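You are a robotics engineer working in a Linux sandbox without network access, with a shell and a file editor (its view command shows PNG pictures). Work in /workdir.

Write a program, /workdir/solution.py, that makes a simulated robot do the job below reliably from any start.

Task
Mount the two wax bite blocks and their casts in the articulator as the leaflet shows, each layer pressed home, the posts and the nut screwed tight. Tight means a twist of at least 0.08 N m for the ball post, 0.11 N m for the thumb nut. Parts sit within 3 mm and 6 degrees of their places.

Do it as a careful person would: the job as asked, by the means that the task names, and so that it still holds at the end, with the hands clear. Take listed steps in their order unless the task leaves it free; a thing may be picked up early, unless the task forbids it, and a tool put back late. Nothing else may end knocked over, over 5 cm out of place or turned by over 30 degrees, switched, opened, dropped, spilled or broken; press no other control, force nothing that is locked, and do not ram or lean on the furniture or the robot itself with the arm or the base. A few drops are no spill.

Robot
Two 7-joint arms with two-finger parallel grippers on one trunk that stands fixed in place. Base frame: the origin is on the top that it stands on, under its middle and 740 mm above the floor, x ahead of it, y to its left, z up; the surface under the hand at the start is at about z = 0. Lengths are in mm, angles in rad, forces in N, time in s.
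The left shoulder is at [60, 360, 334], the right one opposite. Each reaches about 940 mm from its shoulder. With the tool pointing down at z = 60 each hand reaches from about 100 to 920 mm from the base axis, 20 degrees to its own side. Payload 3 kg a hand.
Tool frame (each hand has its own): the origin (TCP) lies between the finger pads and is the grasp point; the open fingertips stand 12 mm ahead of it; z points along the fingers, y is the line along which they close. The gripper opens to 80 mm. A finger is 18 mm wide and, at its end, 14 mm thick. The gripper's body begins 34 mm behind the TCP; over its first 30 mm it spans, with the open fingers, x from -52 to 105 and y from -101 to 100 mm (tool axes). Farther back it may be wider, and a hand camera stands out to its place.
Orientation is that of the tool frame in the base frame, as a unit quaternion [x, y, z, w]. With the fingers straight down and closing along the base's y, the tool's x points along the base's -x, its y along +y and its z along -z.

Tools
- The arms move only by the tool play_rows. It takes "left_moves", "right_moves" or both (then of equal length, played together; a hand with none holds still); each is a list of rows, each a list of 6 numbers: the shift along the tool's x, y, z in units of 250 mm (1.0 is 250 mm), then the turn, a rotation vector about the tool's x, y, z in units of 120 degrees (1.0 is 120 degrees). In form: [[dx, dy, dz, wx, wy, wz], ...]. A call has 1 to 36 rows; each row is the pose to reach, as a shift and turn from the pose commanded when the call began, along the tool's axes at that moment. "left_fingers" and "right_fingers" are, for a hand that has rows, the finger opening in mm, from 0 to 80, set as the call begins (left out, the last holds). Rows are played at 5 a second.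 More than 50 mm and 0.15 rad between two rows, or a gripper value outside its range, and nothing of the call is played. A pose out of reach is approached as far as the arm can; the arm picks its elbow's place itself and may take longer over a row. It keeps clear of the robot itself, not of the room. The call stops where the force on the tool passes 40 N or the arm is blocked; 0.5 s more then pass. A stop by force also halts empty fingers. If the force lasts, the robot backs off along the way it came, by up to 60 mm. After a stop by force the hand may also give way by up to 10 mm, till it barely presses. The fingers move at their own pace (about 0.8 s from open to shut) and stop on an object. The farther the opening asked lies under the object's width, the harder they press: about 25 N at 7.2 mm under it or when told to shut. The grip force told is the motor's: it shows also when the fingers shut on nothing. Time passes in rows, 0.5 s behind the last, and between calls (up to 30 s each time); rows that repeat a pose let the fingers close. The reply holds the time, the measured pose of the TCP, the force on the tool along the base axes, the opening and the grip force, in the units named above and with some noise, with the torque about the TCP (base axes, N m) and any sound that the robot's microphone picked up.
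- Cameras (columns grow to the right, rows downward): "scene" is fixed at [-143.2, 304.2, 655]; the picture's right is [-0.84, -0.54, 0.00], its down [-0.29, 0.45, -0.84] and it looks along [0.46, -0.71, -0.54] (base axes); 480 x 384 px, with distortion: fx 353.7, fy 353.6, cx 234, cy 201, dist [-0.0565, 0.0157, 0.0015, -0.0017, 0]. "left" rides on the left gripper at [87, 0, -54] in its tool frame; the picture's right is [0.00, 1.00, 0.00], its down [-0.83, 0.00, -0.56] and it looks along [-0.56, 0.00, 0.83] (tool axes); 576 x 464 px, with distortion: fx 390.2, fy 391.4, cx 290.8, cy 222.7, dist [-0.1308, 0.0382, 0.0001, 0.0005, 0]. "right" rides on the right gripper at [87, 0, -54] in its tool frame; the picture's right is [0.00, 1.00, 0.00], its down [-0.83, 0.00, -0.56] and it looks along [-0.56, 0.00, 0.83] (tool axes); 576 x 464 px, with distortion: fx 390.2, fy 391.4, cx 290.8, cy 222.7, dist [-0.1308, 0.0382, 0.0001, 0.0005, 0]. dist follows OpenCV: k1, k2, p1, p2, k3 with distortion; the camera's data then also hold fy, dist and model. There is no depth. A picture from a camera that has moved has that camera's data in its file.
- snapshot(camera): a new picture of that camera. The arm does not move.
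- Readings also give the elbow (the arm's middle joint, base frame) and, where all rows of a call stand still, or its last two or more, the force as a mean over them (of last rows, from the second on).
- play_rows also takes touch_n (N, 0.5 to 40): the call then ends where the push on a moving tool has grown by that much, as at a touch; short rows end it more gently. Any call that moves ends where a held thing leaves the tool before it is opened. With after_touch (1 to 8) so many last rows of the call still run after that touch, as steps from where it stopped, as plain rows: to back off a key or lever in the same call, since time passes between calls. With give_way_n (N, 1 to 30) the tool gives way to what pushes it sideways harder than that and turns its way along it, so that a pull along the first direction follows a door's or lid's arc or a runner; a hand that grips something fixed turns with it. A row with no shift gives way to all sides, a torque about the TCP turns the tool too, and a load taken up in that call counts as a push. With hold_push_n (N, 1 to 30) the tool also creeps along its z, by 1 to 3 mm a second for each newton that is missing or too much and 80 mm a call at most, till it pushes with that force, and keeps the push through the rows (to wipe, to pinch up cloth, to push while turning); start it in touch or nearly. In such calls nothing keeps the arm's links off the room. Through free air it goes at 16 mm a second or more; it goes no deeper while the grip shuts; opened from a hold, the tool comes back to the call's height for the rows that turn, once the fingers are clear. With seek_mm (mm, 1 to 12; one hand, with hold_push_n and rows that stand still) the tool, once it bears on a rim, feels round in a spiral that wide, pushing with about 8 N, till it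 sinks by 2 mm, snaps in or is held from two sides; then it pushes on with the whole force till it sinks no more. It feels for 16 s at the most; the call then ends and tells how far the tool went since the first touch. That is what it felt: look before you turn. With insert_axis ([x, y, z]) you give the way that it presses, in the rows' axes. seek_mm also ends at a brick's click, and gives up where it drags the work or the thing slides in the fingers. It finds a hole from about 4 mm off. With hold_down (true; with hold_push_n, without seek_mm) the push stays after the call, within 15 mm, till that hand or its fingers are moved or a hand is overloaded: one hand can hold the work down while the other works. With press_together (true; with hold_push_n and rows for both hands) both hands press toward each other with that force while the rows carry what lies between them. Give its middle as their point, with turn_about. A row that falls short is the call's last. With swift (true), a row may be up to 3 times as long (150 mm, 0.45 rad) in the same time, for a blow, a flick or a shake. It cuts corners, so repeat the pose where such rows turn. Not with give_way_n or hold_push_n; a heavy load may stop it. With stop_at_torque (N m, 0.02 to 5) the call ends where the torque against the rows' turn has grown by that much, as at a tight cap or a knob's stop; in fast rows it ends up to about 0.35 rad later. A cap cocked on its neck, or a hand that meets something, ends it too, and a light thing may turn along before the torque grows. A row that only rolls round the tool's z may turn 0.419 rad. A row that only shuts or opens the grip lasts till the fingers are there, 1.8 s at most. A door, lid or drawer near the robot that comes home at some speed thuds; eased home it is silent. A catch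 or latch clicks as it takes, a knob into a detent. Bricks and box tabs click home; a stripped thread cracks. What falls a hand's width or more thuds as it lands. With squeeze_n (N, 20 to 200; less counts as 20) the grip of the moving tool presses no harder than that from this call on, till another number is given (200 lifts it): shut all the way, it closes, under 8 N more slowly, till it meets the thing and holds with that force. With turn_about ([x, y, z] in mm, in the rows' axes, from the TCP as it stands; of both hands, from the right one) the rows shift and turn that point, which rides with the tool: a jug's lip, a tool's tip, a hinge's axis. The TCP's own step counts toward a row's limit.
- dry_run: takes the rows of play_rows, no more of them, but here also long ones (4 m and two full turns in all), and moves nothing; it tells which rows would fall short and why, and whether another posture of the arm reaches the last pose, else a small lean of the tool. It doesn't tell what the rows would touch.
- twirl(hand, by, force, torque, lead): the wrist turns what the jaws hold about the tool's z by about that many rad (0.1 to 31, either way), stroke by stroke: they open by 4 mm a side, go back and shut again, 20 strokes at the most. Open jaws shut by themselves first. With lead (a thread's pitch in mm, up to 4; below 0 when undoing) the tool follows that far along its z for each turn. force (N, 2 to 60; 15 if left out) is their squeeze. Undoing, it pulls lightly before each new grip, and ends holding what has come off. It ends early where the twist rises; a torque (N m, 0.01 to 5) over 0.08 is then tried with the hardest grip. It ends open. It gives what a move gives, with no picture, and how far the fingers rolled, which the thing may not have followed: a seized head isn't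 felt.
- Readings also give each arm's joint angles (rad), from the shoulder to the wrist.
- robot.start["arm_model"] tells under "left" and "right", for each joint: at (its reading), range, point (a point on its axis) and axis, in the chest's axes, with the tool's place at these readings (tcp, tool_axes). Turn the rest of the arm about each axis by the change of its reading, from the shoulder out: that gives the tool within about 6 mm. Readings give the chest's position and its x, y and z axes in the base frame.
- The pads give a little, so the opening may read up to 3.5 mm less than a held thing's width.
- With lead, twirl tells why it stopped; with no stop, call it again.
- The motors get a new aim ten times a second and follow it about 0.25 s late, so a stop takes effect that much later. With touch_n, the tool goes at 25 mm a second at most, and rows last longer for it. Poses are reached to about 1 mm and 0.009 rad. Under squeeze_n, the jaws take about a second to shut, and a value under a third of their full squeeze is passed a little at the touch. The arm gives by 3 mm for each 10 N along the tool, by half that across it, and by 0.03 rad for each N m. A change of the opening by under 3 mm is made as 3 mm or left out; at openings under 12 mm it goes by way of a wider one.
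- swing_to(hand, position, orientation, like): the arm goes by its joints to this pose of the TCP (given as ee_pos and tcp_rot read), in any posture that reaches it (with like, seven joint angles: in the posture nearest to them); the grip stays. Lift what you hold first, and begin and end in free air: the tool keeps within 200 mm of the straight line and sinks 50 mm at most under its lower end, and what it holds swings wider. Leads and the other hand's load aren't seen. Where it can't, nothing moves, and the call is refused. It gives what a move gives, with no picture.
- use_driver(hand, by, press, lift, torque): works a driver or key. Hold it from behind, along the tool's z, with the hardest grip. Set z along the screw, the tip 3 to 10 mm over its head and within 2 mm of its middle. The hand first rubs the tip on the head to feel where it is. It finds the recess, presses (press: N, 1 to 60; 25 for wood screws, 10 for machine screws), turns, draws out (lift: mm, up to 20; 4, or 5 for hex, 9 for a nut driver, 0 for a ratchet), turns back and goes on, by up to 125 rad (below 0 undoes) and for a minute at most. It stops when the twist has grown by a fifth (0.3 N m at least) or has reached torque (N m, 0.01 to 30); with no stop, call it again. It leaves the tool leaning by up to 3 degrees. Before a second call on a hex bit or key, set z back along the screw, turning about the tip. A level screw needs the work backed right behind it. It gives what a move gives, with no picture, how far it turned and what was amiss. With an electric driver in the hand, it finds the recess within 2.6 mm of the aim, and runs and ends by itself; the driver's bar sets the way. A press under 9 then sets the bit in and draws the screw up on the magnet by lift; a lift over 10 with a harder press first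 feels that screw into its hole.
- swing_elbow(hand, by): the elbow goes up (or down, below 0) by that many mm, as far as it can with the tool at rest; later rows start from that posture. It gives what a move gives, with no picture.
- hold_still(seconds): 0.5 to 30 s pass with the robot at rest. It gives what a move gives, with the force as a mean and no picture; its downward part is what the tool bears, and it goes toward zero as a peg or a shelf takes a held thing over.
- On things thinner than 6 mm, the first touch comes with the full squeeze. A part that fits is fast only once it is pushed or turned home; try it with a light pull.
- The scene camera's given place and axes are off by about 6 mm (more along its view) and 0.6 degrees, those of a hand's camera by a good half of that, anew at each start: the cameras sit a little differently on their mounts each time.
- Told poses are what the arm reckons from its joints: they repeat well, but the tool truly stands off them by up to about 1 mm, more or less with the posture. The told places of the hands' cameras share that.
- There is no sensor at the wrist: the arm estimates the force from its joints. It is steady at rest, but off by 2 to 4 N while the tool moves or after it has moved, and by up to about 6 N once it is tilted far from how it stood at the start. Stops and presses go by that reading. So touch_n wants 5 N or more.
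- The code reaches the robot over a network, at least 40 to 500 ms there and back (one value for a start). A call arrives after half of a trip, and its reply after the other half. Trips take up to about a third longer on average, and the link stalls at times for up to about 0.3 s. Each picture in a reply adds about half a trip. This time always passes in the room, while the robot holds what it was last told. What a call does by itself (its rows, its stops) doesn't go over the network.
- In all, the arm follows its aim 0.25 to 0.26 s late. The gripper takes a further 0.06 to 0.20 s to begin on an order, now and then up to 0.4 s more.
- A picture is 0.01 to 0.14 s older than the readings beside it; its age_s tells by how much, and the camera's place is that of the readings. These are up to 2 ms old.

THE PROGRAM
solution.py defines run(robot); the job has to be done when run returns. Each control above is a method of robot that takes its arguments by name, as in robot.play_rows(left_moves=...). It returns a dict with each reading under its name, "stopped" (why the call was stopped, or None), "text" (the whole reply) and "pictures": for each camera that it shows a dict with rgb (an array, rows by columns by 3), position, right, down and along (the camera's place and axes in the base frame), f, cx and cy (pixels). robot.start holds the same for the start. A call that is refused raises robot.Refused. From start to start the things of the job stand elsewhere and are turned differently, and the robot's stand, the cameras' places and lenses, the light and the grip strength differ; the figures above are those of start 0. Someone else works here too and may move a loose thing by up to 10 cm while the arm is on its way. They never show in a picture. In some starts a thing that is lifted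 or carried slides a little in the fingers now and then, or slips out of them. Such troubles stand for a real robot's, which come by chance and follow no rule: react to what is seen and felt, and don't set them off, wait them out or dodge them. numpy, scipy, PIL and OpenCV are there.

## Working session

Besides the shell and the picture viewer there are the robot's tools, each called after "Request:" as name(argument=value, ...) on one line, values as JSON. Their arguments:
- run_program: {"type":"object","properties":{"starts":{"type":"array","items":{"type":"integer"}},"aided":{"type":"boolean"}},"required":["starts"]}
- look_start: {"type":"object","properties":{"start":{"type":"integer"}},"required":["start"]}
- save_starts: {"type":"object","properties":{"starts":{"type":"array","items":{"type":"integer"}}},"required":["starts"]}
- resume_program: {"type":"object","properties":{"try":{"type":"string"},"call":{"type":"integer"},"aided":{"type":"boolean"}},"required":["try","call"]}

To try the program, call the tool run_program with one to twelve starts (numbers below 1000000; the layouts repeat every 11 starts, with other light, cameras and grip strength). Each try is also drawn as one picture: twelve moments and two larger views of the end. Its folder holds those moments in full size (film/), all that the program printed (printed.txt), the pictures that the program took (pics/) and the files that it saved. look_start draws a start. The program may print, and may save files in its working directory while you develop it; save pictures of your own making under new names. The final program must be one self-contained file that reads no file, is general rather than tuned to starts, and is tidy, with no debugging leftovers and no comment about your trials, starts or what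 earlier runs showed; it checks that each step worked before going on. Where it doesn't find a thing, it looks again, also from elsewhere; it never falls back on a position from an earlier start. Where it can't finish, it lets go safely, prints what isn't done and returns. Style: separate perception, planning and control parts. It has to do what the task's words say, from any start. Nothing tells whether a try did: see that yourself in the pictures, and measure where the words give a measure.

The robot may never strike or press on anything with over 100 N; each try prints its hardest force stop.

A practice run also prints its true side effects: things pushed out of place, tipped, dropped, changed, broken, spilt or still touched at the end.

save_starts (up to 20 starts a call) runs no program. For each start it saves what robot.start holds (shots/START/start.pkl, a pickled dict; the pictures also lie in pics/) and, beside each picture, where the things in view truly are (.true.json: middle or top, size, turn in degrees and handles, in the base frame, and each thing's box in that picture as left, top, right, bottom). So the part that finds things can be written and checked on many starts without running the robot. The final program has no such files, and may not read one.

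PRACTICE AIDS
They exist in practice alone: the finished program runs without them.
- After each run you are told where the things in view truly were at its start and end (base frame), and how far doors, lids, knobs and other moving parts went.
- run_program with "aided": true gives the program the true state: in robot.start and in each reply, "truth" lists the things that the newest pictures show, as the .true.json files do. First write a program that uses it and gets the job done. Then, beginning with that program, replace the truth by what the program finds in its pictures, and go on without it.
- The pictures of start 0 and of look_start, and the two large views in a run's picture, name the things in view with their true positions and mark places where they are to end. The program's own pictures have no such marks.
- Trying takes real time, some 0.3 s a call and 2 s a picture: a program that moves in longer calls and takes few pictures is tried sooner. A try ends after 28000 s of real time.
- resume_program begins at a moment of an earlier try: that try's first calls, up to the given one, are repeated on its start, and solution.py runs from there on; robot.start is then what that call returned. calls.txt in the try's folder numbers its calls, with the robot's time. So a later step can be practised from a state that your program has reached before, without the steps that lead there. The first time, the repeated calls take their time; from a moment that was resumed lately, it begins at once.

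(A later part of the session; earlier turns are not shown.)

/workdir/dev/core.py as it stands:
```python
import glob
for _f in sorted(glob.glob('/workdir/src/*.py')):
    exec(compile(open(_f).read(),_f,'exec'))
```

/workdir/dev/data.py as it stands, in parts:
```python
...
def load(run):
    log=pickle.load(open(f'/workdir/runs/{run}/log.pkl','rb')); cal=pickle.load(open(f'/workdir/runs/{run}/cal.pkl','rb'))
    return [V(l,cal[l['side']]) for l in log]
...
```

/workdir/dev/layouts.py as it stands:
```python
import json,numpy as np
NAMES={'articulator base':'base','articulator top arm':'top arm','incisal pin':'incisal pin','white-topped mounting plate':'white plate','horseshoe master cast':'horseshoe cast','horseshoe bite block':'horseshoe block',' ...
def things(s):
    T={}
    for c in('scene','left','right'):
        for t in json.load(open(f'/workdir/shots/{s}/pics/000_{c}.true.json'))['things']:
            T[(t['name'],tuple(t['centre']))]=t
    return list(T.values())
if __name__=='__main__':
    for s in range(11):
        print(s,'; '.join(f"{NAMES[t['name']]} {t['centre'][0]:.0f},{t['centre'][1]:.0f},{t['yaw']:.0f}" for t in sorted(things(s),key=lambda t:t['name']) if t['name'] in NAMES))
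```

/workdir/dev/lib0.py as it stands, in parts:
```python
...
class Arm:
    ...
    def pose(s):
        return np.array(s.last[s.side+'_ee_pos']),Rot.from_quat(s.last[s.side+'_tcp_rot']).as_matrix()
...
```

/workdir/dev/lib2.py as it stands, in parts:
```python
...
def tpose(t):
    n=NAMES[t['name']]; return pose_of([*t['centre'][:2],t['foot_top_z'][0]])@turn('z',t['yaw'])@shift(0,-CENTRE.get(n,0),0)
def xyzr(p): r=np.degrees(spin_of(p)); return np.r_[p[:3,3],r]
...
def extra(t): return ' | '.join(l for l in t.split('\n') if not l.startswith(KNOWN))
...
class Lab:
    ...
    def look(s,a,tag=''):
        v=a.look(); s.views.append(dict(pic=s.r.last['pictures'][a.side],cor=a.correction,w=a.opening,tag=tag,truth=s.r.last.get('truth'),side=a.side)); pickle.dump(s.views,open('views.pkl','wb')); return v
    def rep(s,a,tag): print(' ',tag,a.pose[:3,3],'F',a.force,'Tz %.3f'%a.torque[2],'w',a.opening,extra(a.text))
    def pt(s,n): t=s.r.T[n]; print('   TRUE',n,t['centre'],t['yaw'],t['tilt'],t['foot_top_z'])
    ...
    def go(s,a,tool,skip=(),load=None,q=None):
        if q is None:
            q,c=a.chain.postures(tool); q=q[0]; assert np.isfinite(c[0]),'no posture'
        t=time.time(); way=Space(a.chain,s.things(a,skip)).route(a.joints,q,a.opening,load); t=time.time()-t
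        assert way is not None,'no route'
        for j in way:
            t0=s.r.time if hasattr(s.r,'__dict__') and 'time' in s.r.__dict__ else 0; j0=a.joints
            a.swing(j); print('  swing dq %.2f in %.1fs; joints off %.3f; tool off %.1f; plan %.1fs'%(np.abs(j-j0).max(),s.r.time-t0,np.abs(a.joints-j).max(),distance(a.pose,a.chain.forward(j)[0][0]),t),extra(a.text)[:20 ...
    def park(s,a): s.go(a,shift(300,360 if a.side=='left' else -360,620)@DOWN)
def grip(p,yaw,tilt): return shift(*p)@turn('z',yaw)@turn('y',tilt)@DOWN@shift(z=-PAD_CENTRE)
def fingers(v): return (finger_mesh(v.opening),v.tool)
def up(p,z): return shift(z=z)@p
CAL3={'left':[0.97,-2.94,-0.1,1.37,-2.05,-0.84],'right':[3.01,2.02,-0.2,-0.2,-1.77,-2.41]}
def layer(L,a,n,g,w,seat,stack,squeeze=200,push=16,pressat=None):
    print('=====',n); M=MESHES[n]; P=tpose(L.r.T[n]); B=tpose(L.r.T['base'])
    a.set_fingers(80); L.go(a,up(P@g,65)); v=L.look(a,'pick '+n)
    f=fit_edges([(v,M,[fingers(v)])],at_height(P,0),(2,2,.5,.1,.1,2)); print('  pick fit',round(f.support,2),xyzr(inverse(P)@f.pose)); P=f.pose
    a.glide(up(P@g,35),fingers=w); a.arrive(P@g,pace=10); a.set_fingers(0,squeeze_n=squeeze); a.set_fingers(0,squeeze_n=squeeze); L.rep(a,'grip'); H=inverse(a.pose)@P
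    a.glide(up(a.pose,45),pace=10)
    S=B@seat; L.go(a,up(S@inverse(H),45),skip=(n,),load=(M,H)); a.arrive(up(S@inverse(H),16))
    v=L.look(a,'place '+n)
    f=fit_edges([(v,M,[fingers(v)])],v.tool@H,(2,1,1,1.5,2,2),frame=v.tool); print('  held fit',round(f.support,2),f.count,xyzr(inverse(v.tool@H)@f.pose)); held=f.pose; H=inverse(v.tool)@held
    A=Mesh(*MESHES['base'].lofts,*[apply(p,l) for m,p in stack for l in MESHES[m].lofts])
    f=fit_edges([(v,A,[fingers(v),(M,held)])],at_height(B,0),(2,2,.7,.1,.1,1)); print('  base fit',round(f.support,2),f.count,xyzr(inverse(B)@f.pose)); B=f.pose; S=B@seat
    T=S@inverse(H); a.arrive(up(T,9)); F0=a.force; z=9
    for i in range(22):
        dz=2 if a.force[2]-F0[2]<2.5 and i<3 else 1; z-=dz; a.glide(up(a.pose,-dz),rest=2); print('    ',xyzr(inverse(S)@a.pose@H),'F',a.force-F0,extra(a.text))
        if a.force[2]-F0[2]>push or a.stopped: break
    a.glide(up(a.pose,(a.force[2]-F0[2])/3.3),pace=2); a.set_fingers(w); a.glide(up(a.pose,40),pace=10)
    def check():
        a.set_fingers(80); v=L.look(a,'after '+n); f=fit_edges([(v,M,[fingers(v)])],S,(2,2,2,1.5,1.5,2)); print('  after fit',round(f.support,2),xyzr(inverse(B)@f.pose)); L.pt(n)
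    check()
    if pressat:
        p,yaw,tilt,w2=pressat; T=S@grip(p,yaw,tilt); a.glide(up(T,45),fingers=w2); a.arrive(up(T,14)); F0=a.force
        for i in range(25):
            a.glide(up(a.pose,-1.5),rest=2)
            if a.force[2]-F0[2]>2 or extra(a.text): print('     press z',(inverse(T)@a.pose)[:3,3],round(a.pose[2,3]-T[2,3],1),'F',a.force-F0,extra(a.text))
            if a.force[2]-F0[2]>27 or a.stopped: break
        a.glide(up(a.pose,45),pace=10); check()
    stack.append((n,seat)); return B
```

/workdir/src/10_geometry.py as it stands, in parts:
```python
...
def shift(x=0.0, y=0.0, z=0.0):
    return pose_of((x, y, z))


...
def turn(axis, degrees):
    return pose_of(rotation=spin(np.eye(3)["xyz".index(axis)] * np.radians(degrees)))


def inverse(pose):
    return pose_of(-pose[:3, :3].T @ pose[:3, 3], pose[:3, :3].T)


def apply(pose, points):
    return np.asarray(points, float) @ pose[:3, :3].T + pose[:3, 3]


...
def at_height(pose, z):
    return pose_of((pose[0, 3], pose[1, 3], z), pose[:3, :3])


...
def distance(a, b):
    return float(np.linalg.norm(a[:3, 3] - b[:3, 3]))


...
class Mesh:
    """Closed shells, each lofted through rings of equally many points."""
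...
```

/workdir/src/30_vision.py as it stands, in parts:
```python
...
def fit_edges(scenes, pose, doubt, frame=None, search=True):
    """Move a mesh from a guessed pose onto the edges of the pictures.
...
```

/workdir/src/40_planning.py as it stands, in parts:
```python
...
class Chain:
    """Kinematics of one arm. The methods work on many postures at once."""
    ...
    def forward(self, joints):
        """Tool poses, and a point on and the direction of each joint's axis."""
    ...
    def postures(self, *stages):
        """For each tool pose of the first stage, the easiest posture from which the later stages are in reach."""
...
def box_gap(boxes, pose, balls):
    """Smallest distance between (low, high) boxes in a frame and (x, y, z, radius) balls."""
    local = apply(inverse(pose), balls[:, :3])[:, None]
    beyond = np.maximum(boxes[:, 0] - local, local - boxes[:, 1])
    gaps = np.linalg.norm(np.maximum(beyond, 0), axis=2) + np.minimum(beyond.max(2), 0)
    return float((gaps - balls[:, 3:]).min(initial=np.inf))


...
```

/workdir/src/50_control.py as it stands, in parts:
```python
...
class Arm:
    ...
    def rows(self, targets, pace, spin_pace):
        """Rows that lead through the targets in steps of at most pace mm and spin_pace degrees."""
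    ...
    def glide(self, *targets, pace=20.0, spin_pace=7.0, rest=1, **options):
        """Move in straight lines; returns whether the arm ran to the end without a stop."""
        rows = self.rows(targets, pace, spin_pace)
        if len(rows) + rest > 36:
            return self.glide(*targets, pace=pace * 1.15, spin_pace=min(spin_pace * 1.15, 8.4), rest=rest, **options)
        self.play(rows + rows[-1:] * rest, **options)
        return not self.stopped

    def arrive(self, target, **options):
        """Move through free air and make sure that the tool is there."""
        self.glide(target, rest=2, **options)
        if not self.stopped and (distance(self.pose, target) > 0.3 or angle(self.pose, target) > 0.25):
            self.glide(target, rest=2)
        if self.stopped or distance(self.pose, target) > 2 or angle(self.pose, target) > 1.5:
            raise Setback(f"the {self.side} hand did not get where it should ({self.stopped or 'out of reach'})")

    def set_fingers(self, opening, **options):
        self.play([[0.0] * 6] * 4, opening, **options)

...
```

```bash
cd /workdir && sed -i 's/ stops so far.*//' runs/010_start3/printed.txt && head -75 runs/010_start3/printed.txt | cut -c1-220; sed -i "s/^KNOWN=.*/KNOWN=('time','left','right','chest','stops so far')/" dev/lib2.py
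```

```text
  swing dq 1.04 in 3.0s; joints off 0.004; tool off 0.4; plan 0.3s 
===== white plate
  swing dq 1.02 in 2.6s; joints off 0.033; tool off 0.4; plan 0.0s 
  pick fit 0.78 [-0.4 -0.2  0.2  0.1 -0.  -0.2]
  grip [ 157.7 -108.1   16.5] F [-1.8  1.5 -0.4] Tz 0.150 w 57.5 
  swing dq 0.53 in 1.6s; joints off 0.035; tool off 0.8; plan 0.0s 
  held fit 0.7 418 [ 0.  -0.1  0.2 -0.4  0.5  0.1]
  base fit 0.67 613 [ 0.6 -0.2  0.2 -0.   0.  -0. ]
     [ 0.6  0.2  6.2 -0.1 -0.1  0. ] F [ 0.   0.3 -0.1] 
     [ 0.7  0.1  4.6 -0.1 -0.1  0. ] F [-0.1  0.3  0. ] 
     [ 0.3  0.4  2.7 -0.1 -0.1  0. ] F [ 0.6  0.4 -0.6] 
     [ 0.2  0.5  1.6 -0.1 -0.1  0. ] F [ 0.7  1.2 -0.4] 
     [ 0.2  0.5  1.4 -0.  -0.   0. ] F [0.8 0.9 2.2] 
     [ 0.2  0.6  1.3 -0.  -0.   0. ] F [0.3 1.7 5.1] 
     [ 0.2  0.6  1.3 -0.  -0.   0. ] F [0.3 1.6 5.1] 
     [ 0.2  0.7  1.2 -0.  -0.   0. ] F [-0.3  2.8  7.4] 
     [ 0.2  0.8  1.2 -0.  -0.   0. ] F [-0.8  3.9  9.8] 
     [ 0.2  0.8  1.1 -0.  -0.   0. ] F [-1.4  5.1 12.3] 
     [ 0.2  0.8  1.1 -0.2 -0.1  0. ] F [-1.6  6.  14.4] 
     [ 0.4  0.7  1.1 -0.2 -0.1 -0.2] F [-2.4  7.  16.8] 
     [ 0.6  0.8  0.5 -0.2 -0.2 -0.2] F [-2.8  7.1 17.7] 
     [ 0.8  0.8  0.  -0.  -0.2 -0.2] F [-1.3  5.4 17.8] 
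     [ 0.4  0.5 -1.3 -0.3 -0.1 -0.2] F [-3.1  7.8 19.7] heard: snap
     [ 0.4  0.5 -1.3 -0.3 -0.1 -0.3] F [-3.5  8.8 22.3] 
  after fit 0.75 [-0.1  0.  12.6  0.7 -0.4  0.1]
   TRUE white plate [307.0, -164.0, 26.0] -96.0 0 [13.0, 38.0]
===== horseshoe cast
  swing dq 1.33 in 2.8s; joints off 0.005; tool off 0.5; plan 0.1s 
  pick fit 0.05 [-0.3  1.8  0.1 -0.  -0.   1.6]
  grip [328.7 -16.6  16.4] F [-1.8  0.7  0.5] Tz 0.290 w 0.0 
  swing dq 0.41 in 1.7s; joints off 0.022; tool off 0.5; plan 0.0s 
  held fit 0.14 689 [ 1.4 -2.1 -0.  -0.2  0.2 -1.4]
  base fit 0.78 575 [ 0.2  0.3  0.2 -0.1 -0.   0.1]
     [ 0.1  0.4  6.9  0.1 -0.  -0.1] F [-0.3  0.5 -0.4] 
     [-0.1  0.3  4.5  0.1 -0.  -0.1] F [ 0.   1.2 -0.7] 
     [ 0.1  0.1  2.5  0.1 -0.  -0.1] F [ 0.   0.5 -1.1] 
     [-0.1  0.4  1.7  0.1 -0.  -0.1] F [ 0.3  1.1 -0.1] 
     [-0.   0.3  0.5  0.1 -0.  -0.1] F [-0.3  0.9 -0.6] 
     [-0.1  0.4 -0.3  0.1 -0.  -0.1] F [-0.4  0.  -1.4] 
     [ 0.1  0.5 -1.3  0.1 -0.  -0.1] F [-0.5 -0.6 -0.8] 
     [ 0.3  0.5 -1.8  0.1 -0.  -0.1] F [-0.3 -0.8  0.1] 
     [ 0.3  0.5 -1.9  0.1 -0.  -0.1] F [-0.7 -0.9  0.4] 
     [ 0.6  0.6 -3.6  0.1 -0.  -0.1] F [-0.4 -1.6  0.2] 
     [ 0.5  0.6 -3.7  0.1 -0.1 -0.1] F [ 1.  -2.4  0.7] 
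     [ 0.6  0.5 -3.7  0.1 -0.  -0.2] F [ 0.9 -2.3  2.6] 
     [ 0.7  0.5 -3.8  0.1 -0.  -0.2] F [ 0.5 -1.1  4.8] 
     [ 0.7  0.5 -3.9  0.1 -0.  -0.2] F [0.1 0.2 7.2] 
     [ 0.7  0.6 -3.9  0.1 -0.  -0.2] F [-0.2  1.1  9.7] 
     [ 0.7  0.6 -3.9  0.1 -0.  -0.2] F [-0.8  2.1 12.2] 
     [ 0.7  0.6 -3.9 -0.  -0.  -0.2] F [-1.5  3.  14.2] 
     [ 0.7  0.6 -3.9 -0.  -0.  -0.2] F [-2.   3.8 16.8] 
     [ 0.7  0.6 -3.9 -0.  -0.  -0.2] F [-2.2  5.  19.3] 
     [ 0.8  0.6 -3.9 -0.  -0.  -0.2] F [-2.6  5.7 21.6] 
  after fit 0.14 [ 0.1 -1.8 33.9  2.4  0.9  1.2]
   TRUE horseshoe cast [393.0, -31.0, 14.0] -117.0 0 [0.0, 28.0]
===== horseshoe block
  swing dq 0.36 in 1.7s; joints off 0.007; tool off 0.3; plan 0.0s
  pick fit 0.6 [-1.   1.2  0.6 -0.  -0.1  0.1]
  grip [476.4 -19.4  22.7] F [-1.7  1.1  0. ] Tz 0.180 w 9.9
  swing dq 0.40 in 2.5s; joints off 0.006; tool off 0.9; plan 0.0s
  held fit 0.62 653 [ 2.  -1.   0.1  1.   0.6  4. ]
  base fit 0.51 929 [ 0.3  0.3 -0.1  0.   0.   0.1]
     [ 0.1  0.3  7.2  0.3  0.1 -0.1] F [ 1.3 -0.3 -0.6]
     [ 0.2  0.4  5.5  0.3  0.1 -0.1] F [ 1.3 -0.1 -1.1]
     [ 0.3  0.4  3.   0.4 -0.  -0.1] F [ 0.2  0.8 -0.4]
     [ 0.3  0.3  2.1  0.4 -0.  -0.1] F [-0.2  0.  -0.6]
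     [ 0.2  0.3  0.9  0.4 -0.  -0.1] F [ 0.4 -0.8 -0.8]
     [ 0.4  0.4 -0.1  0.4 -0.  -0.1] F [ 0.1 -0.9  0.3]
     [ 0.6  0.3 -0.9  0.4 -0.  -0.1] F [ 0.5 -0.9  0.1]
     [ 0.5  0.3 -2.1  0.4 -0.  -0.1] F [ 1.3 -1.9  0.3]
     [ 0.4  0.2 -3.1  0.4 -0.  -0.1] F [ 1.4 -1.5 -0.5]
     [ 0.4  0.2 -4.4  0.4 -0.  -0.1] F [ 0.9 -1.5 -0.6]
     [ 0.2  0.3 -5.   0.3  0.1 -0.1] F [ 1.9 -1.4 -0.7]
     [ 0.3  0.5 -6.3  0.3  0.1 -0.1] F [ 1.8 -1.2 -1.6]
     [ 0.5  0.2 -7.   0.3  0.1 -0.1] F [ 1.4 -0.9 -1.7]
```

```bash
cd /workdir && sed -n 76,90p runs/010_start3/printed.txt | cut -c1-200; grep -n "down" runs/008_start3/printed.txt | cut -c1-110 | sed -n 6,20p; cat > /tmp/p.py <<'E'
import sys,time; sys.path.insert(0,'/workdir/dev')
from lib2 import *
np.set_printoptions(precision=2)
st=pickle.load(open('shots/3/start.pkl','rb'))
for side,T in(('left',shift(307,-164,30)@turn('z',-96)@DOWN),('left',shift(307,-164,130)@turn('z',-96)@DOWN),('right',shift(307,-164,30)@turn('z',-6)@turn('y',30)@DOWN)):
    c=Chain(st,side); q=c.postures(T)[0]; P,p,a=c.forward(q); J=np.hstack([np.cross(a[0],P[0,:3,3]-p[0])/1000,a[0]]).T
    for K in([600,600,600,600,250,150,50],[1000]*4+[500,500,500],[4500,4500,3500,3500,2000,2000,2000]):
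        C=J@np.diag(1/np.array(K))@J.T; print(side,K,np.linalg.inv(C[:3,:3])[:,2]/1000,np.linalg.inv(C)[:3,2]/1000)
E
python3 /tmp/p.py
```

```text
     [ 0.4  0.2 -8.2  0.3  0.1 -0.1] F [ 1.3 -0.3 -1.3]
     [ 0.4  0.3 -9.1  0.3  0.1 -0.1] F [ 0.9 -1.1 -1.5]
     [  0.6   0.2 -10.2   0.3   0.1  -0.1] F [ 0.7 -1.4 -2. ]
     [  0.6   0.1 -11.4   0.4  -0.   -0.1] F [ 1.2 -0.8 -2.6]
     [  0.5   0.  -11.3   0.3   0.1  -0.1] F [ 1.4 -1.1 -2.6]
     [  0.6   0.5 -12.8   0.4  -0.   -0.1] F [ 1.7 -0.7 -2.4]
     [  0.5   0.2 -13.8   0.4  -0.   -0.1] F [ 1.1 -0.3 -2.6]
     [  0.7   0.3 -15.    0.4  -0.   -0.1] F [ 0.9 -0.3 -3.1]
     [  0.6   0.2 -16.    0.4  -0.   -0.1] F [ 0.2 -0.5 -2.6]
  after fit 0.28 [-1.3 -9.5 50.3  4.   1.5  1.6]
   TRUE horseshoe block [302.0, -162.0, 43.0] -96.0 0 [33.0, 54.0]
     press z [ -0.2  -0.6 -12.8] 12.8 F [-0.6  0.  -0.4]
     press z [ -0.3  -0.5 -11.3] 11.3 F [-1.   0.2 -0.3]
     press z [-0.4 -0.4 -9.8] 9.8 F [-0.6  0.5 -0.3]
     press z [-0.3 -0.5 -8.3] 8.3 F [-0.8  0.6 -0.4]
13:  down [ 307.4 -163.5   33. ] F [ 1.1 -0.7 -0.8] w 69.7 30.5 
14:  down [ 307.4 -163.5   31.5] F [1.4 0.5 2.6] w 69.7 31.1 
15:  down [ 307.4 -163.5   31.4] F [1.2 0.5 3.9] w 69.7 31.1 
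16:  down [ 307.4 -163.5   31.3] F [0.4 0.6 7.3] w 69.7 30.9 
17:  down [ 307.5 -163.5   31.2] F [-0.8  0.6 11.2] w 69.7 31.2 
18:  down [ 307.2 -163.8   29.9] F [-2.2  0.3 15.1] w 69.7 30.8 heard: snap
19:  down [ 307.2 -163.8   29.9] F [-3.1  0.4 19.1] w 69.7 30.8 
20:  down [ 307.2 -163.8   29.9] F [-3.8 -0.2 22.4] w 69.7 30.4 
21:  down [ 307.3 -163.8   29.4] F [-4.3 -0.6 24.5] w 69.7 31.0 
22:  down [ 307.3 -163.6   28.9] F [-4.7 -0.3 26. ] w 69.7 30.7 
23:  down [ 307.6 -163.6   28.1] F [-5.2 -0.7 27.6] w 69.7 30.7 
40:  down [ 320.4 -165.    65.2] F [-0.2 -0.6 -0.6] w 70.7 30.7 
41:  down [ 320.3 -165.    63. ] F [ 0.2 -0.8 -0.3] w 70.7 31.0 
42:  down [ 320.1 -165.1   61.1] F [ 1.2  0.  -0.2] w 70.7 30.2 
43:  down [ 319.9 -165.1   59.2] F [ 2.   0.5 -0.6] w 70.7 30.8 
left [600, 600, 600, 600, 250, 150, 50] [-1.41  2.99  4.18] [-1.71  3.62  4.24]
left [1000, 1000, 1000, 1000, 500, 500, 500] [-2.83  6.    7.7 ] [-2.5   5.3   7.74]
left [4500, 4500, 3500, 3500, 2000, 2000, 2000] [-11.7   24.81  33.37] [-10.36  21.95  33.6 ]
left [600, 600, 600, 600, 250, 150, 50] [-1.13  2.38  3.07] [-0.97  2.06  3.08]
left [1000, 1000, 1000, 1000, 500, 500, 500] [-2.35  4.99  5.7 ] [-1.29  2.73  6.18]
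left [4500, 4500, 3500, 3500, 2000, 2000, 2000] [-9.98 21.17 25.08] [-6.17 13.08 26.76]
right [600, 600, 600, 600, 250, 150, 50] [-1.39 -2.36  8.28] [-2.69 -2.84  9.66]
right [1000, 1000, 1000, 1000, 500, 500, 500] [-3.73 -4.5  16.27] [-3.24 -3.56 18.83]
right [4500, 4500, 3500, 3500, 2000, 2000, 2000] [-15.1  -18.29  70.46] [-14.13 -14.48  80.85]
```

```bash
cd /workdir && python3 - <<'E'
s=open('dev/lib2.py').read()
i=s.index("def layer(")
s=s[:i]+'''
def press(a,F0,force,travel,ref,step=1.2,show=True):
    z0=a.pose[2,3]; drift=np.zeros(2)
    for i in range(40):
        load=a.force-F0
        if load[2]>=force or z0-a.pose[2,3]>travel or a.stopped: break
        side=np.zeros(2)
        if load[2]>3.5: drift+=0.05*load[:2]; side=np.clip(drift+0.1*load[:2],-1,1)
        a.glide(shift(*side,-step)@a.pose,rest=2)
        if show and ((a.force-F0)[2]>2 or extra(a.text)): print('    ',xyzr(ref(a.pose)),'F',a.force-F0,extra(a.text))
def pick(L,a,n,g,w,squeeze=200,P=None,doubt=(2,2,.5,.1,.1,2)):
    M=MESHES[n]; given=P is not None
    for k in range(3):
        if not given: P=at_height(tpose(L.r.T[n]),0)
        if a.opening<75: a.set_fingers(80)
        L.go(a,up(P@g,65)); v=L.look(a,'pick '+n)
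        if given or distance(P,tpose(L.r.T[n]))<4: break
    f=fit_edges([(v,M,[fingers(v)])],P,doubt); print('  pick fit',round(f.support,2),xyzr(inverse(P)@f.pose)); P=f.pose
    a.glide(up(P@g,35),fingers=w); a.arrive(P@g,pace=10); F0=a.force; a.set_fingers(0,squeeze_n=squeeze); a.set_fingers(0,squeeze_n=squeeze); L.rep(a,'grip'); print('   dF',a.force-F0,L.r.last[a.side+'_grasp_force']); H=inverse(a.pose)@P
    a.glide(up(a.pose,45),pace=10); return H
def aim(L,a,n,H,seat,stack,skip=None,hover=16,doubt=(2,1,1,1.5,2,2)):
    M=MESHES[n]; B=at_height(tpose(L.r.T['base']),0)
    S=B@seat; L.go(a,up(S@inverse(H),45),skip=(skip or n,),load=(M,H)); a.arrive(up(S@inverse(H),hover))
    v=L.look(a,'place '+n)
    f=fit_edges([(v,M,[fingers(v)])],v.tool@H,doubt,frame=v.tool); print('  held fit',round(f.support,2),f.count,xyzr(inverse(v.tool@H)@f.pose)); held=f.pose; H=inverse(v.tool)@held
    A=Mesh(*MESHES['base'].lofts,*[apply(p,l) for m,p in stack for l in MESHES[m].lofts])
    f=fit_edges([(v,A,[fingers(v),(M,held)])],B,(2,2,.7,.1,.1,1)); print('  base fit',round(f.support,2),f.count,xyzr(inverse(B)@f.pose))
    return H,f.pose
def layer(L,a,n,g,w,seat,stack,squeeze=200,push=16,pressat=None):
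    print('=====',n); M=MESHES[n]
    H=pick(L,a,n,g,w,squeeze); H,B=aim(L,a,n,H,seat,stack); S=B@seat
    T=S@inverse(H); a.arrive(up(T,9)); F0=a.force; a.glide(up(T,6),pace=3)
    press(a,F0,push,12,lambda p:inverse(S)@p@H)
    a.glide(up(a.pose,(a.force[2]-F0[2])/3.3),pace=2); a.set_fingers(w); a.glide(up(a.pose,40),pace=10)
    def check():
        a.set_fingers(80); v=L.look(a,'after '+n); f=fit_edges([(v,M,[fingers(v)])],S,(2,2,2,1.5,1.5,2)); print('  after fit',round(f.support,2),xyzr(inverse(B)@f.pose)); L.pt(n); return f.pose
    now=check()
    if pressat:
        p,yaw,tilt,w2=pressat; T=S@grip(p,yaw,tilt); a.glide(up(T,45),fingers=w2); a.arrive(up(T,16)); F0=a.force
        press(a,F0,27,16,lambda p:inverse(S)@p@shift(z=12),1.5)
        a.glide(up(a.pose,45),pace=10); now=check()
    stack.append((n,seat)); return B
'''
open('dev/lib2.py','w').write(s)
E
cat > solution.py <<'E'
import sys; sys.path.insert(0,'/workdir/dev')
from lib2 import *
def run(robot):
    L=Lab(robot,CAL3); l,r=L.arms['left'],L.arms['right']; L.r.snapshot(camera='scene')
    L.park(r); stack=[]
    layer(L,l,'white plate',grip((0,0,13),0,0),75,shift(0,0,13),stack,push=22)
    layer(L,l,'horseshoe cast',grip((0,6,14),90,0),80,shift(0,0,33),stack,push=22)
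    layer(L,l,'horseshoe block',grip((21,12,19),90-10,0),26,shift(0,-6,53),stack,push=6,pressat=((0,5,21),90,0,24))
    layer(L,l,'palate block',grip((0,0,14),0,0),72,shift(0,-6,74),stack,push=8,squeeze=20,pressat=((0,5,21),90,0,24))
    layer(L,l,'keyed cast',grip((0,0,17),0,0),75,shift(0,0,88),stack,push=22)
E
```

```text
(no output)
```

Request:
run_program(starts=[3], aided=true)

```text
start 3: the program crashed; ended at 176 s after 121 calls; force stops 0; side effects: none; picture: runs/011_start3/film.png
truly, at the start (base frame, mm): articulator base middle [302.0, -163.0, 12.0], turned -96.0 degrees; articulator top arm middle [475.0, -162.0, 9.0], turned 0.0 degrees; incisal pin middle [346.0, -383.0, 69.0], turned -81.0 degrees; white-topped mounting plate middle [158.0, -108.0, 13.0], turned -81.0 degrees; horseshoe master cast middle [320.0, -16.0, 14.0], turned -98.0 degrees; horseshoe bite block middle [461.0, -2.0, 10.0], turned -78.0 degrees; palate bite block middle [212.0, -298.0, 10.0], turned -100.0 degrees; keyed master cast middle [343.0, -299.0, 13.0], turned -88.0 degrees; blue-topped mounting plate middle [477.0, -305.0, 19.0], turned -71.0 degrees; ball post middle [241.0, -399.0, 64.0], turned 99.0 degrees; ball post middle [295.0, -390.0, 64.0], turned 99.0 degrees; incisal table middle [138.0, 9.0, 7.0], turned 115.0 degrees; thumb nut middle [430.0, 64.0, 8.0], turned 90.0 degrees; post holder middle [295.0, -390.0, 17.0], turned -81.0 degrees; bite leaflet middle [642.0, -160.0, 133.0], turned -90.0 degrees; orange towel middle [251.0, -583.0, 18.0], its own corners [[272.0, -569.0, 3.0], [321.0, -685.0, 12.0], [185.0, -613.0, 6.0], [235.0, -440.0, 3.0]], 34% lying open
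truly, at the end (base frame, mm): articulator base middle [302.0, -163.0, 12.0], turned -96.0 degrees; articulator top arm middle [475.0, -162.0, 9.0], turned 0.0 degrees; incisal pin middle [346.0, -383.0, 69.0], turned -81.0 degrees; white-topped mounting plate middle [307.0, -164.0, 26.0], turned -96.0 degrees; horseshoe master cast middle [306.0, -163.0, 47.0], turned -95.0 degrees; horseshoe bite block middle [300.0, -163.0, 64.0], turned -96.0 degrees; palate bite block middle [212.0, -298.0, 10.0], turned -100.0 degrees; keyed master cast middle [343.0, -299.0, 13.0], turned -88.0 degrees; blue-topped mounting plate middle [477.0, -305.0, 19.0], turned -71.0 degrees; ball post middle [241.0, -399.0, 64.0], turned 99.0 degrees; ball post middle [295.0, -390.0, 64.0], turned 99.0 degrees; incisal table middle [138.0, 9.0, 7.0], turned 115.0 degrees; post holder middle [295.0, -390.0, 17.0], turned -81.0 degrees; blue stone cast middle [244.0, 130.0, 11.0], turned -95.0 degrees; bite leaflet middle [642.0, -160.0, 133.0], turned -90.0 degrees; flask bottom middle [245.0, 255.0, 15.0], turned -86.0 degrees
; plan 0.0s 
  held fit 0.64 658 [ 2.2 -2.2 -0.   1.1  0.4  6.8]
  base fit 0.68 934 [-0.   0.1  0.   0.1 -0.1 -0. ]
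     [ 0.1 -1.1  1.3 -0.2  0.3 -0. ] F [-1.  -1.4  1.2] heard: snap
     [ 0.1 -1.1  1.3 -0.2  0.3 -0. ] F [-2.4 -1.9  3.5] 
     [ 0.1 -1.1  1.3 -0.2  0.3 -0. ] F [-3.4  0.2  7.8] 
  after fit 0.63 [-0.1 -7.6 54.2 -0.7 -0.4  0. ]
   TRUE horseshoe block [300.0, -163.0, 64.0] -96.0 0 [54.0, 74.0]
     [   0.6    5.5   22.1 -127.3  127.2    0.3] F [-1.1  0.4  3.5] 
     [   0.7    5.5   22.1  127.3 -127.2   -0.4] F [-2.   1.9  7. ] 
     [   0.8    5.5   22.1  127.3 -127.2   -0.4] F [-2.1  3.   9.2] 
     [   0.9    5.4   22.  -127.3  127.2    0.3] F [-1.4  2.6 12.8] 
     [   0.9    5.4   22.  -127.2  127.1    0.3] F [-0.1  0.9 13.8] 
     [   0.8    5.3   22.  -127.2  127.1    0.3] F [ 0.8  0.  17.3] 
     [   0.9    5.3   22.  -127.2  127.1    0.3] F [ 0.5  0.8 19.7] 
     [   0.8    5.3   22.  -127.1  127.     0.1] F [-0.3 -1.  22.8] 
     [   0.8    5.3   22.  -127.1  127.     0.1] F [-0.7  0.1 25.1] 
     [   0.8    5.3   22.  -127.   126.9    0. ] F [ 0.3 -1.  28.8] 
  after fit 0.63 [ 0.2 -7.5 54.4  0.1 -0.5 -0.2]
   TRUE horseshoe block [300.0, -163.0, 64.0] -96.0 0 [54.0, 74.0]
===== palate block
Traceback (most recent call last):
  File "solution.py", line 9, in run
    layer(L,l,'palate block',grip((0,0,14),0,0),72,shift(0,-6,74),stack,push=8,squeeze=20,pressat=((0,5,21),90,0,24))
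    ~~~~~^^^^^^^^^^^^^^^^^^^^^^^^^^^^^^^^^^^^^^^^^^^^^^^^^^^^^^^^^^^^^^^^^^^^^^^^^^^^^^^^^^^^^^^^^^^^^^^^^^^^^^^^^^^^
  File "/workdir/dev/lib2.py", line 86, in layer
    H=pick(L,a,n,g,w,squeeze); H,B=aim(L,a,n,H,seat,stack); S=B@seat
  File "/workdir/dev/lib2.py", line 71, in pick
    L.go(a,up(P@g,65)); v=L.look(a,'pick '+n)
    ~~~~^^^^^^^^^^^^^^
  File "/workdir/dev/lib2.py", line 50, in go
    a.swing(j); print('  swing dq %.2f in %.1fs; joints off %.3f; tool off %.1f; plan %.1fs'%(np.abs(j-j0).max(),s.r.time-t0,np.abs(a.joints-j).max(),distance(a.pose,a.chain.forward(j)[0][0]),t),extra(a.text)[:200])
    ~~~~~~~^^^
  File "/workdir/src/50_control.py", line 77, in swing
    raise Setback(f"the {self.side} arm cannot swing there ({refusal})") from None
core.Setback: the left arm cannot swing there (it found no way there; nothing moved)
```

```bash
cd /workdir && grep -v swing runs/011_start3/printed.txt | cut -c1-200
```

```text
===== white plate
  pick fit 0.76 [-0.3 -0.1  0.2  0.1 -0.  -0.3]
  grip [ 157.4 -108.    16.3] F [-1.3  1.6  0.3] Tz 0.140 w 57.5 
   dF [-0.1 -0.1 -0.1] 30.9
  held fit 0.69 415 [ 0.1 -0.4  0.3 -0.3  0.5  0.2]
  base fit 0.66 616 [ 0.5 -0.3  0.2 -0.   0.  -0. ]
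     [ 0.2  0.6  1.4 -0.1  0.1  0.2] F [0.4 0.4 3.3] 
     [ 0.1  0.7  1.3 -0.1  0.1  0.2] F [0.1 1.2 6.1] 
     [ 0.1  0.7  1.3 -0.1  0.1  0.2] F [-0.5  2.6  8.4] 
     [ 0.2  0.8  1.2 -0.  -0.   0.2] F [0.6 0.8 9.9] 
     [ 0.2  0.8  1.2 -0.  -0.2  0.2] F [ 0.3  1.9 12.4] 
     [ 0.1  0.9  1.1  0.1 -0.3  0.2] F [-0.2  0.  15.6] 
     [ 0.3  0.9  0.9  0.1 -0.3  0.2] F [-1.   0.7 17.7] 
     [ 0.2  0.6 -0.3 -0.  -0.3  0. ] F [-1.6  2.1 18. ] heard: snap
     [ 0.1  0.6 -0.3  0.1 -0.4  0. ] F [ 0.3 -0.2 19.3] 
     [-0.1  0.6 -1.3  0.2 -0.5  0. ] F [ 0.1 -0.1 19.7] 
     [-0.1  0.5 -1.4  0.2 -0.5  0. ] F [-2.  -0.3 21.9] 
     [-0.1  0.5 -1.4  0.2 -0.6  0. ] F [-1.  -2.  23.1] 
  after fit 0.7 [ 0.2  0.1 12.7  0.8 -0.3 -0. ]
   TRUE white plate [307.0, -164.0, 26.0] -96.0 0 [13.0, 38.0]
===== horseshoe cast
  pick fit 0.51 [-0.2 -0.6  0.8  0.  -0.  -0.3]
  grip [326.2 -16.8  17.9] F [-1.3  2.  -0.5] Tz 0.130 w 70.0 
   dF [ 0.9 -0.1 -0.3] 30.4
  held fit 0.5 862 [ 0.5  0.7 -0.3  0.2 -0.4 -0.4]
  base fit 0.78 571 [ 0.3  0.1  0.1 -0.1  0.  -0. ]
     [-0.3  0.3  1.7 -0.1  0.1 -0.2] F [-0.5  1.2  2.4] 
     [-0.1  0.3  1.6 -0.   0.1 -0.2] F [-1.2  2.   5. ] 
     [ 0.3  0.2  1.7 -0.  -0.  -0.2] F [-0.3  1.6  6.9] 
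     [ 0.2  0.4  1.4  0.1 -0.  -0.3] F [-1.6  1.3  9. ] 
     [ 0.1  0.2  1.3  0.4 -0.3 -0.2] F [0.3 1.  8.8] 
     [-0.2 -0.   0.5  0.5 -0.2 -0.2] F [-2.5  1.8 11.5] heard: snap
     [-0.2 -0.   0.5  0.5 -0.2 -0.2] F [ 0.4  1.  12.4] 
     [-0.2 -0.   0.5  0.6 -0.4 -0.2] F [ 0.3 -2.2 13.4] 
     [-0.2 -0.   0.5  0.6 -0.4 -0.2] F [ 1.3  0.  15.9] 
     [-0.2 -0.   0.5  0.6 -0.4 -0.2] F [-1.2  0.8 20.3] 
     [-0.2  0.   0.3  0.7 -0.3 -0.2] F [ 0.1 -1.1 21.7] 
     [-0.2  0.1  0.1  0.8 -0.3 -0.2] F [ 0.9  1.2 23.6] 
  after fit 0.47 [-0.3 -0.5 33.6  0.6 -0.5  0.3]
   TRUE horseshoe cast [306.0, -163.0, 47.0] -95.0 0 [33.0, 61.0]
===== horseshoe block
  pick fit 0.61 [-0.7  1.2  0.6 -0.  -0.1  0.2]
  grip [476.1 -19.2  22.9] F [-0.3  0.4  0.1] Tz 0.060 w 9.9 
   dF [0.2 0.1 0.1] 31.2
  held fit 0.64 658 [ 2.2 -2.2 -0.   1.1  0.4  6.8]
  base fit 0.68 934 [-0.   0.1  0.   0.1 -0.1 -0. ]
     [ 0.1 -1.1  1.3 -0.2  0.3 -0. ] F [-1.  -1.4  1.2] heard: snap
     [ 0.1 -1.1  1.3 -0.2  0.3 -0. ] F [-2.4 -1.9  3.5] 
     [ 0.1 -1.1  1.3 -0.2  0.3 -0. ] F [-3.4  0.2  7.8] 
  after fit 0.63 [-0.1 -7.6 54.2 -0.7 -0.4  0. ]
   TRUE horseshoe block [300.0, -163.0, 64.0] -96.0 0 [54.0, 74.0]
     [   0.6    5.5   22.1 -127.3  127.2    0.3] F [-1.1  0.4  3.5] 
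     [   0.7    5.5   22.1  127.3 -127.2   -0.4] F [-2.   1.9  7. ] 
     [   0.8    5.5   22.1  127.3 -127.2   -0.4] F [-2.1  3.   9.2] 
     [   0.9    5.4   22.  -127.3  127.2    0.3] F [-1.4  2.6 12.8] 
     [   0.9    5.4   22.  -127.2  127.1    0.3] F [-0.1  0.9 13.8] 
     [   0.8    5.3   22.  -127.2  127.1    0.3] F [ 0.8  0.  17.3] 
     [   0.9    5.3   22.  -127.2  127.1    0.3] F [ 0.5  0.8 19.7] 
     [   0.8    5.3   22.  -127.1  127.     0.1] F [-0.3 -1.  22.8] 
     [   0.8    5.3   22.  -127.1  127.     0.1] F [-0.7  0.1 25.1] 
     [   0.8    5.3   22.  -127.   126.9    0. ] F [ 0.3 -1.  28.8] 
  after fit 0.63 [ 0.2 -7.5 54.4  0.1 -0.5 -0.2]
   TRUE horseshoe block [300.0, -163.0, 64.0] -96.0 0 [54.0, 74.0]
===== palate block
Traceback (most recent call last):
  File "solution.py", line 9, in run
    layer(L,l,'palate block',grip((0,0,14),0,0),72,shift(0,-6,74),stack,push=8,squeeze=20,pressat=((0,5,21),90,0,24))
    ~~~~~^^^^^^^^^^^^^^^^^^^^^^^^^^^^^^^^^^^^^^^^^^^^^^^^^^^^^^^^^^^^^^^^^^^^^^^^^^^^^^^^^^^^^^^^^^^^^^^^^^^^^^^^^^^^
  File "/workdir/dev/lib2.py", line 86, in layer
    H=pick(L,a,n,g,w,squeeze); H,B=aim(L,a,n,H,seat,stack); S=B@seat
  File "/workdir/dev/lib2.py", line 71, in pick
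    L.go(a,up(P@g,65)); v=L.look(a,'pick '+n)
    ~~~~^^^^^^^^^^^^^^
  File "/workdir/dev/lib2.py", line 50, in go
```

```bash
cd /workdir && cat > solution.py <<'E'
import sys; sys.path.insert(0,'/workdir/dev')
from lib2 import *
def run(robot):
    L=Lab(robot,CAL3); l,r=L.arms['left'],L.arms['right']; L.r.snapshot(camera='scene'); out=[]; rng=np.random.default_rng(1)
    def probe(a,centre,az,z,yaw,tilt,r0,r1):
        d=np.array([np.cos(np.radians(az)),np.sin(np.radians(az)),0]); R=turn('z',yaw)@turn('y',tilt)@DOWN
        T=[shift(*(np.r_[centre,z]+d*x))@R for x in np.linspace(r0,r1,30)]
        q,c=a.chain.postures(T[0])
        if not np.isfinite(c[0]): return
        pre=a.rows([T[0]],1000,60); rows=pre+[a.rows([t],5000,400)[-1] for t in T[1:]]
        try: t=L.r.dry_run(**{a.side+'_moves':rows})['text']
        except robot.Refused as e: print('refused',e); return
        out.append(dict(side=a.side,centre=centre,T=T,n=len(pre),text=t,other=(r if a is l else l).joints,q=q[0],par=(az,z,yaw,tilt)))
    L.park(r); L.go(l,shift(330,-130,200)@DOWN)
    for i in range(60): probe(l,(60,-360),rng.uniform(15,70),rng.choice([18,18,100]),rng.uniform(-150,60),rng.choice([0,0,-15,15,30]),270,90)
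    L.go(l,shift(300,0,200)@DOWN)
    for i in range(60): probe(l,(0,0),rng.uniform(-70,20),rng.choice([18,18,90,200]),rng.uniform(-170,100),rng.choice([0,0,-15,15,30]),280,70)
    L.park(l); L.go(r,shift(400,-360,150)@turn('y',25)@DOWN)
    for i in range(50):
        az=rng.uniform(-40,40); probe(r,(60,-360),az,rng.choice([18,60,100,170]),az+rng.uniform(-45,45),rng.choice([10,20,30,40]),340,120)
    pickle.dump(out,open('probe.pkl','wb'))
    for o in out[:6]+out[60:63]+out[-3:]: print(np.array(o['par']),o['n'],o['text'][:420])
E
```

```text
(no output)
```

Request:
run_program(starts=[3], aided=true)

```text
start 3: the program ran to its end; ended at 59 s after 176 calls; force stops 0; side effects: none; picture: runs/012_start3/film.png
truly, at the start (base frame, mm): articulator base middle [302.0, -163.0, 12.0], turned -96.0 degrees; articulator top arm middle [475.0, -162.0, 9.0], turned 0.0 degrees; incisal pin middle [346.0, -383.0, 69.0], turned -81.0 degrees; white-topped mounting plate middle [158.0, -108.0, 13.0], turned -81.0 degrees; horseshoe master cast middle [320.0, -16.0, 14.0], turned -98.0 degrees; horseshoe bite block middle [461.0, -2.0, 10.0], turned -78.0 degrees; palate bite block middle [212.0, -298.0, 10.0], turned -100.0 degrees; keyed master cast middle [343.0, -299.0, 13.0], turned -88.0 degrees; blue-topped mounting plate middle [477.0, -305.0, 19.0], turned -71.0 degrees; ball post middle [241.0, -399.0, 64.0], turned 99.0 degrees; ball post middle [295.0, -390.0, 64.0], turned 99.0 degrees; incisal table middle [138.0, 9.0, 7.0], turned 115.0 degrees; thumb nut middle [430.0, 64.0, 8.0], turned 90.0 degrees; post holder middle [295.0, -390.0, 17.0], turned -81.0 degrees; bite leaflet middle [642.0, -160.0, 133.0], turned -90.0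 degrees; orange towel middle [251.0, -583.0, 18.0], its own corners [[272.0, -569.0, 3.0], [321.0, -685.0, 12.0], [185.0, -613.0, 6.0], [235.0, -440.0, 3.0]], 34% lying open
truly, at the end (base frame, mm): articulator base middle [302.0, -163.0, 12.0], turned -96.0 degrees; articulator top arm middle [475.0, -162.0, 9.0], turned 0.0 degrees; incisal pin middle [346.0, -383.0, 69.0], turned -81.0 degrees; white-topped mounting plate middle [158.0, -108.0, 13.0], turned -81.0 degrees; horseshoe master cast middle [320.0, -16.0, 14.0], turned -98.0 degrees; horseshoe bite block middle [461.0, -2.0, 10.0], turned -78.0 degrees; palate bite block middle [212.0, -298.0, 10.0], turned -100.0 degrees; keyed master cast middle [343.0, -299.0, 13.0], turned -88.0 degrees; blue-topped mounting plate middle [477.0, -305.0, 19.0], turned -71.0 degrees; ball post middle [241.0, -399.0, 64.0], turned 99.0 degrees; ball post middle [295.0, -390.0, 64.0], turned 99.0 degrees; incisal table middle [138.0, 9.0, 7.0], turned 115.0 degrees; thumb nut middle [430.0, 64.0, 8.0], turned 90.0 degrees; post holder middle [295.0, -390.0, 17.0], turned -81.0 degrees; orange towel middle [251.0, -583.0, 18.0], its own corners [[272.0, -569.0, 3.0], [321.0, -685.0, 12.0], [185.0, -613.0, 6.0], [235.0, -440.0, 3.0]], 34% lying open; bite leaflet middle [642.0, -160.0, 133.0], turned -90.0 degrees
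t pose from here)
[ 67.2  18.  -61.1   0. ] 2 left hand would fall short: row 17, 18, 19, 20, 21, 22, 23, 24, 25, 26, 27, 28, 29, 30, 31 (row 17: the arm would meet the robot's body; short by 3.0 mm and 0.0 rad; no clear posture reaches the last pose from here)
[ 60.5  18.  -34.6 -15. ] 1 left hand would fall short: row 12, 13, 14, 15, 16, 17, 18, 19, 20, 21, 22, 23, 24, 25, 26, 27, 28, 29, 30 (row 12: the arm would meet the robot's body; short by 3.0 mm and 0.0 rad; no clear posture reaches the last pose from here)
[ 16.5 100.  -37.   15. ] 1 left hand would fall short: row 19, 20, 21, 22, 23, 24, 25, 26, 27, 28, 29, 30 (row 19: the arm would meet the robot's body; short by 6.0 mm and 0.0 rad; no clear posture reaches the last pose from here)
[ 33.1  18.  -86.3  15. ] 2 left hand would fall short: row 13, 14, 15, 16, 17, 18, 19, 20, 21, 22, 23, 24, 25, 26, 27, 28, 29, 30, 31 (row 13: the arm would meet the robot's body; short by 6.0 mm and 0.0 rad; no clear posture reaches the last pose from here)
[ 39.9 100.  -65.3   0. ] 2 left hand would fall short: row 13, 14, 15, 16, 17, 18, 19, 20, 21, 22, 23, 24, 25, 26, 27, 28, 29, 30, 31 (row 13: the arm would meet the robot's body; short by 3.0 mm and 0.0 rad; no clear posture reaches the last pose from here)
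[  -2.7  200.  -113.5  -15. ] 2 every row is in reach
[ 11.5  18.  -88.1   0. ] 2 left hand would fall short: row 23, 24, 25, 26, 27, 28, 29, 30, 31 (row 23: the arm would meet the robot's body; short by 7.0 mm and 0.0 rad; no clear posture reaches the last pose from here)
[19.9 18.  59.2  0. ] 1 left hand would fall short: row 25, 26, 27, 28, 29, 30 (row 25: the arm would meet the robot's body; short by 4.0 mm and 0.0 rad; no clear posture reaches the last pose from here)
[-38.   18.  -15.5  10. ] 1 right hand would fall short: row 23, 24, 25, 26, 27, 28, 29, 30 (row 23: the arm would meet the robot's body; short by 11.0 mm and 0.0 rad; no clear posture reaches the last pose from here)
[-33.3 170.  -55.3  20. ] 1 right hand would fall short: row 24, 25, 26, 27, 28, 29, 30 (row 24: joint 2, 4 at its end (1 is at the shoulder); short by 9.0 mm and 0.0 rad; no clear posture reaches the last pose from here; it does with the tool turned by [0.105, 0.489, 0.122] rad about the base axes)
[ 19.7 100.  -17.5  20. ] 1 right hand would fall short: row 20, 21, 22, 23, 24, 25, 26, 27, 28, 29, 30 (row 20: the arm would meet the robot's body; short by 5.0 mm and 0.0 rad; no clear posture reaches the last pose from here)
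```

```bash
cd /workdir && cat > /tmp/p.py <<'E'
import sys,time; sys.path.insert(0,'/workdir/dev')
from lib2 import *
st=pickle.load(open('shots/3/start.pkl','rb')); C={s:Chain(st,s) for s in('left','right')}
O=pickle.load(open('runs/012_start3/probe.pkl','rb')); rows=[]
for o in O:
    m=re.search(r'\(row (\d+): ([^;]*);',o['text']); 
    if not m: rows.append((o['side'],o['centre'],'ok',o['par'],o['T'][-1],o)); continue
    i=int(m[1])-o['n']
    if i<=0: continue
    rows.append((o['side'],o['centre'],m[2],o['par'],o['T'][i],o))
from collections import Counter; print(Counter((r[0],r[1],r[2]) for r in rows))
for key in(('left',(60,-360)),('left',(0,0)),('right',(60,-360))):
    print(key); out=[]
    for side,c,why,par,T,o in rows:
        if (side,c)!=key or not('body' in why or why=='ok'): continue
        z=np.arange(0,334 if c[0] else 500,10.); balls=np.c_[np.tile(c,(len(z),1)),z,0*z]
        g=np.array([box_gap(b[None],T,balls) for b in HAND_BOXES]); k=g.argmin(); zz=z[np.argmin([box_gap(HAND_BOXES[k][None],T,b[None]) for b in balls])]
        out.append((k,round(g[k]),int(zz),int(par[0]),why=='ok'))
    for k in range(6): print(k,sorted([o[1:4]+(('ok',) if o[4] else ()) for o in out if o[0]==k]))
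E
python3 /tmp/p.py
```

```text
Counter({('left', (60, -360), "the arm would meet the robot's body"): 51, ('left', (0, 0), "the arm would meet the robot's body"): 35, ('right', (60, -360), "the arm would meet the robot's body"): 25, ('right', (60, -360), 'joint 4 at its end (1 is at the shoulder)'): 15, ('left', (60, -360), 'the arm would meet the other arm'): 9, ('right', (60, -360), 'joint 2, 4 at its end (1 is at the shoulder)'): 9, ('left', (0, 0), 'ok'): 8, ('right', (60, -360), 'ok'): 1})
('left', (60, -360))
0 [(82, 200, 28), (84, 120, 42), (84, 140, 16), (89, 100, 42), (89, 120, 33), (89, 140, 30), (90, 60, 35), (90, 60, 60), (90, 180, 62), (91, 140, 68), (91, 200, 17), (92, 60, 15), (92, 60, 24), (92, 120, 43), (92, 140, 61), (92, 140, 68), (93, 140, 32), (94, 60, 21), (94, 60, 67), (94, 140, 53), (94, 140, 53), (95, 120, 54), (98, 140, 39), (100, 60, 60), (101, 60, 20), (101, 60, 38), (101, 110, 67), (101, 140, 49), (101, 140, 64)]
1 [(83, 160, 57), (92, 160, 33), (97, 70, 41), (97, 70, 69), (97, 80, 68), (101, 80, 52)]
2 []
3 [(76, 110, 26), (77, 150, 47), (79, 90, 18), (82, 90, 16), (82, 110, 23), (86, 60, 26), (86, 90, 57), (86, 110, 47), (86, 150, 58), (88, 90, 62), (90, 60, 25), (90, 60, 60), (90, 60, 61), (91, 60, 31), (102, 80, 30)]
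4 [(75, 160, 54)]
5 []
('left', (0, 0))
0 [(-16, 250, -59), (-16, 250, 16), (-8, 290, -37, 'ok'), (-2, 180, -9), (6, 240, 2), (9, 120, -56), (11, 240, -2, 'ok'), (12, 130, -31), (19, 60, 12), (25, 60, -35), (25, 60, 11), (26, 60, -16), (27, 240, -11, 'ok'), (30, 60, -2), (38, 60, -44), (39, 130, -44), (82, 130, -18)]
1 [(25, 70, 9), (28, 150, -13, 'ok'), (35, 80, 8)]
2 [(34, 100, -50)]
3 [(-12, 260, 4), (-1, 110, -15), (4, 90, 15), (8, 90, 7), (13, 150, -35, 'ok'), (17, 60, -29), (19, 80, -25), (19, 80, -23), (25, 90, 15), (26, 80, 0)]
4 [(-9, 200, -13, 'ok'), (4, 190, 13), (5, 160, 6), (8, 190, -11), (9, 310, -5, 'ok'), (14, 150, -37), (14, 310, 4, 'ok'), (14, 380, -2), (27, 150, -14), (31, 190, -45), (42, 180, 19)]
5 [(64, 160, 16)]
('right', (60, -360))
0 []
1 []
2 []
3 [(55, 170, -2), (55, 210, 15, 'ok'), (56, 210, 33), (56, 280, 4), (62, 260, 23), (63, 210, 17), (70, 80, -37), (70, 130, -16), (71, 110, -23), (72, 150, -18), (73, 130, -26), (73, 130, -17), (74, 210, 34), (76, 100, -27), (76, 210, 31), (77, 100, -23), (77, 130, 25), (82, 100, -31), (84, 260, 4), (88, 210, 35), (91, 250, 10), (92, 250, 11), (112, 180, 2), (114, 250, 9), (115, 180, 19), (144, 230, -5)]
4 []
5 []
```

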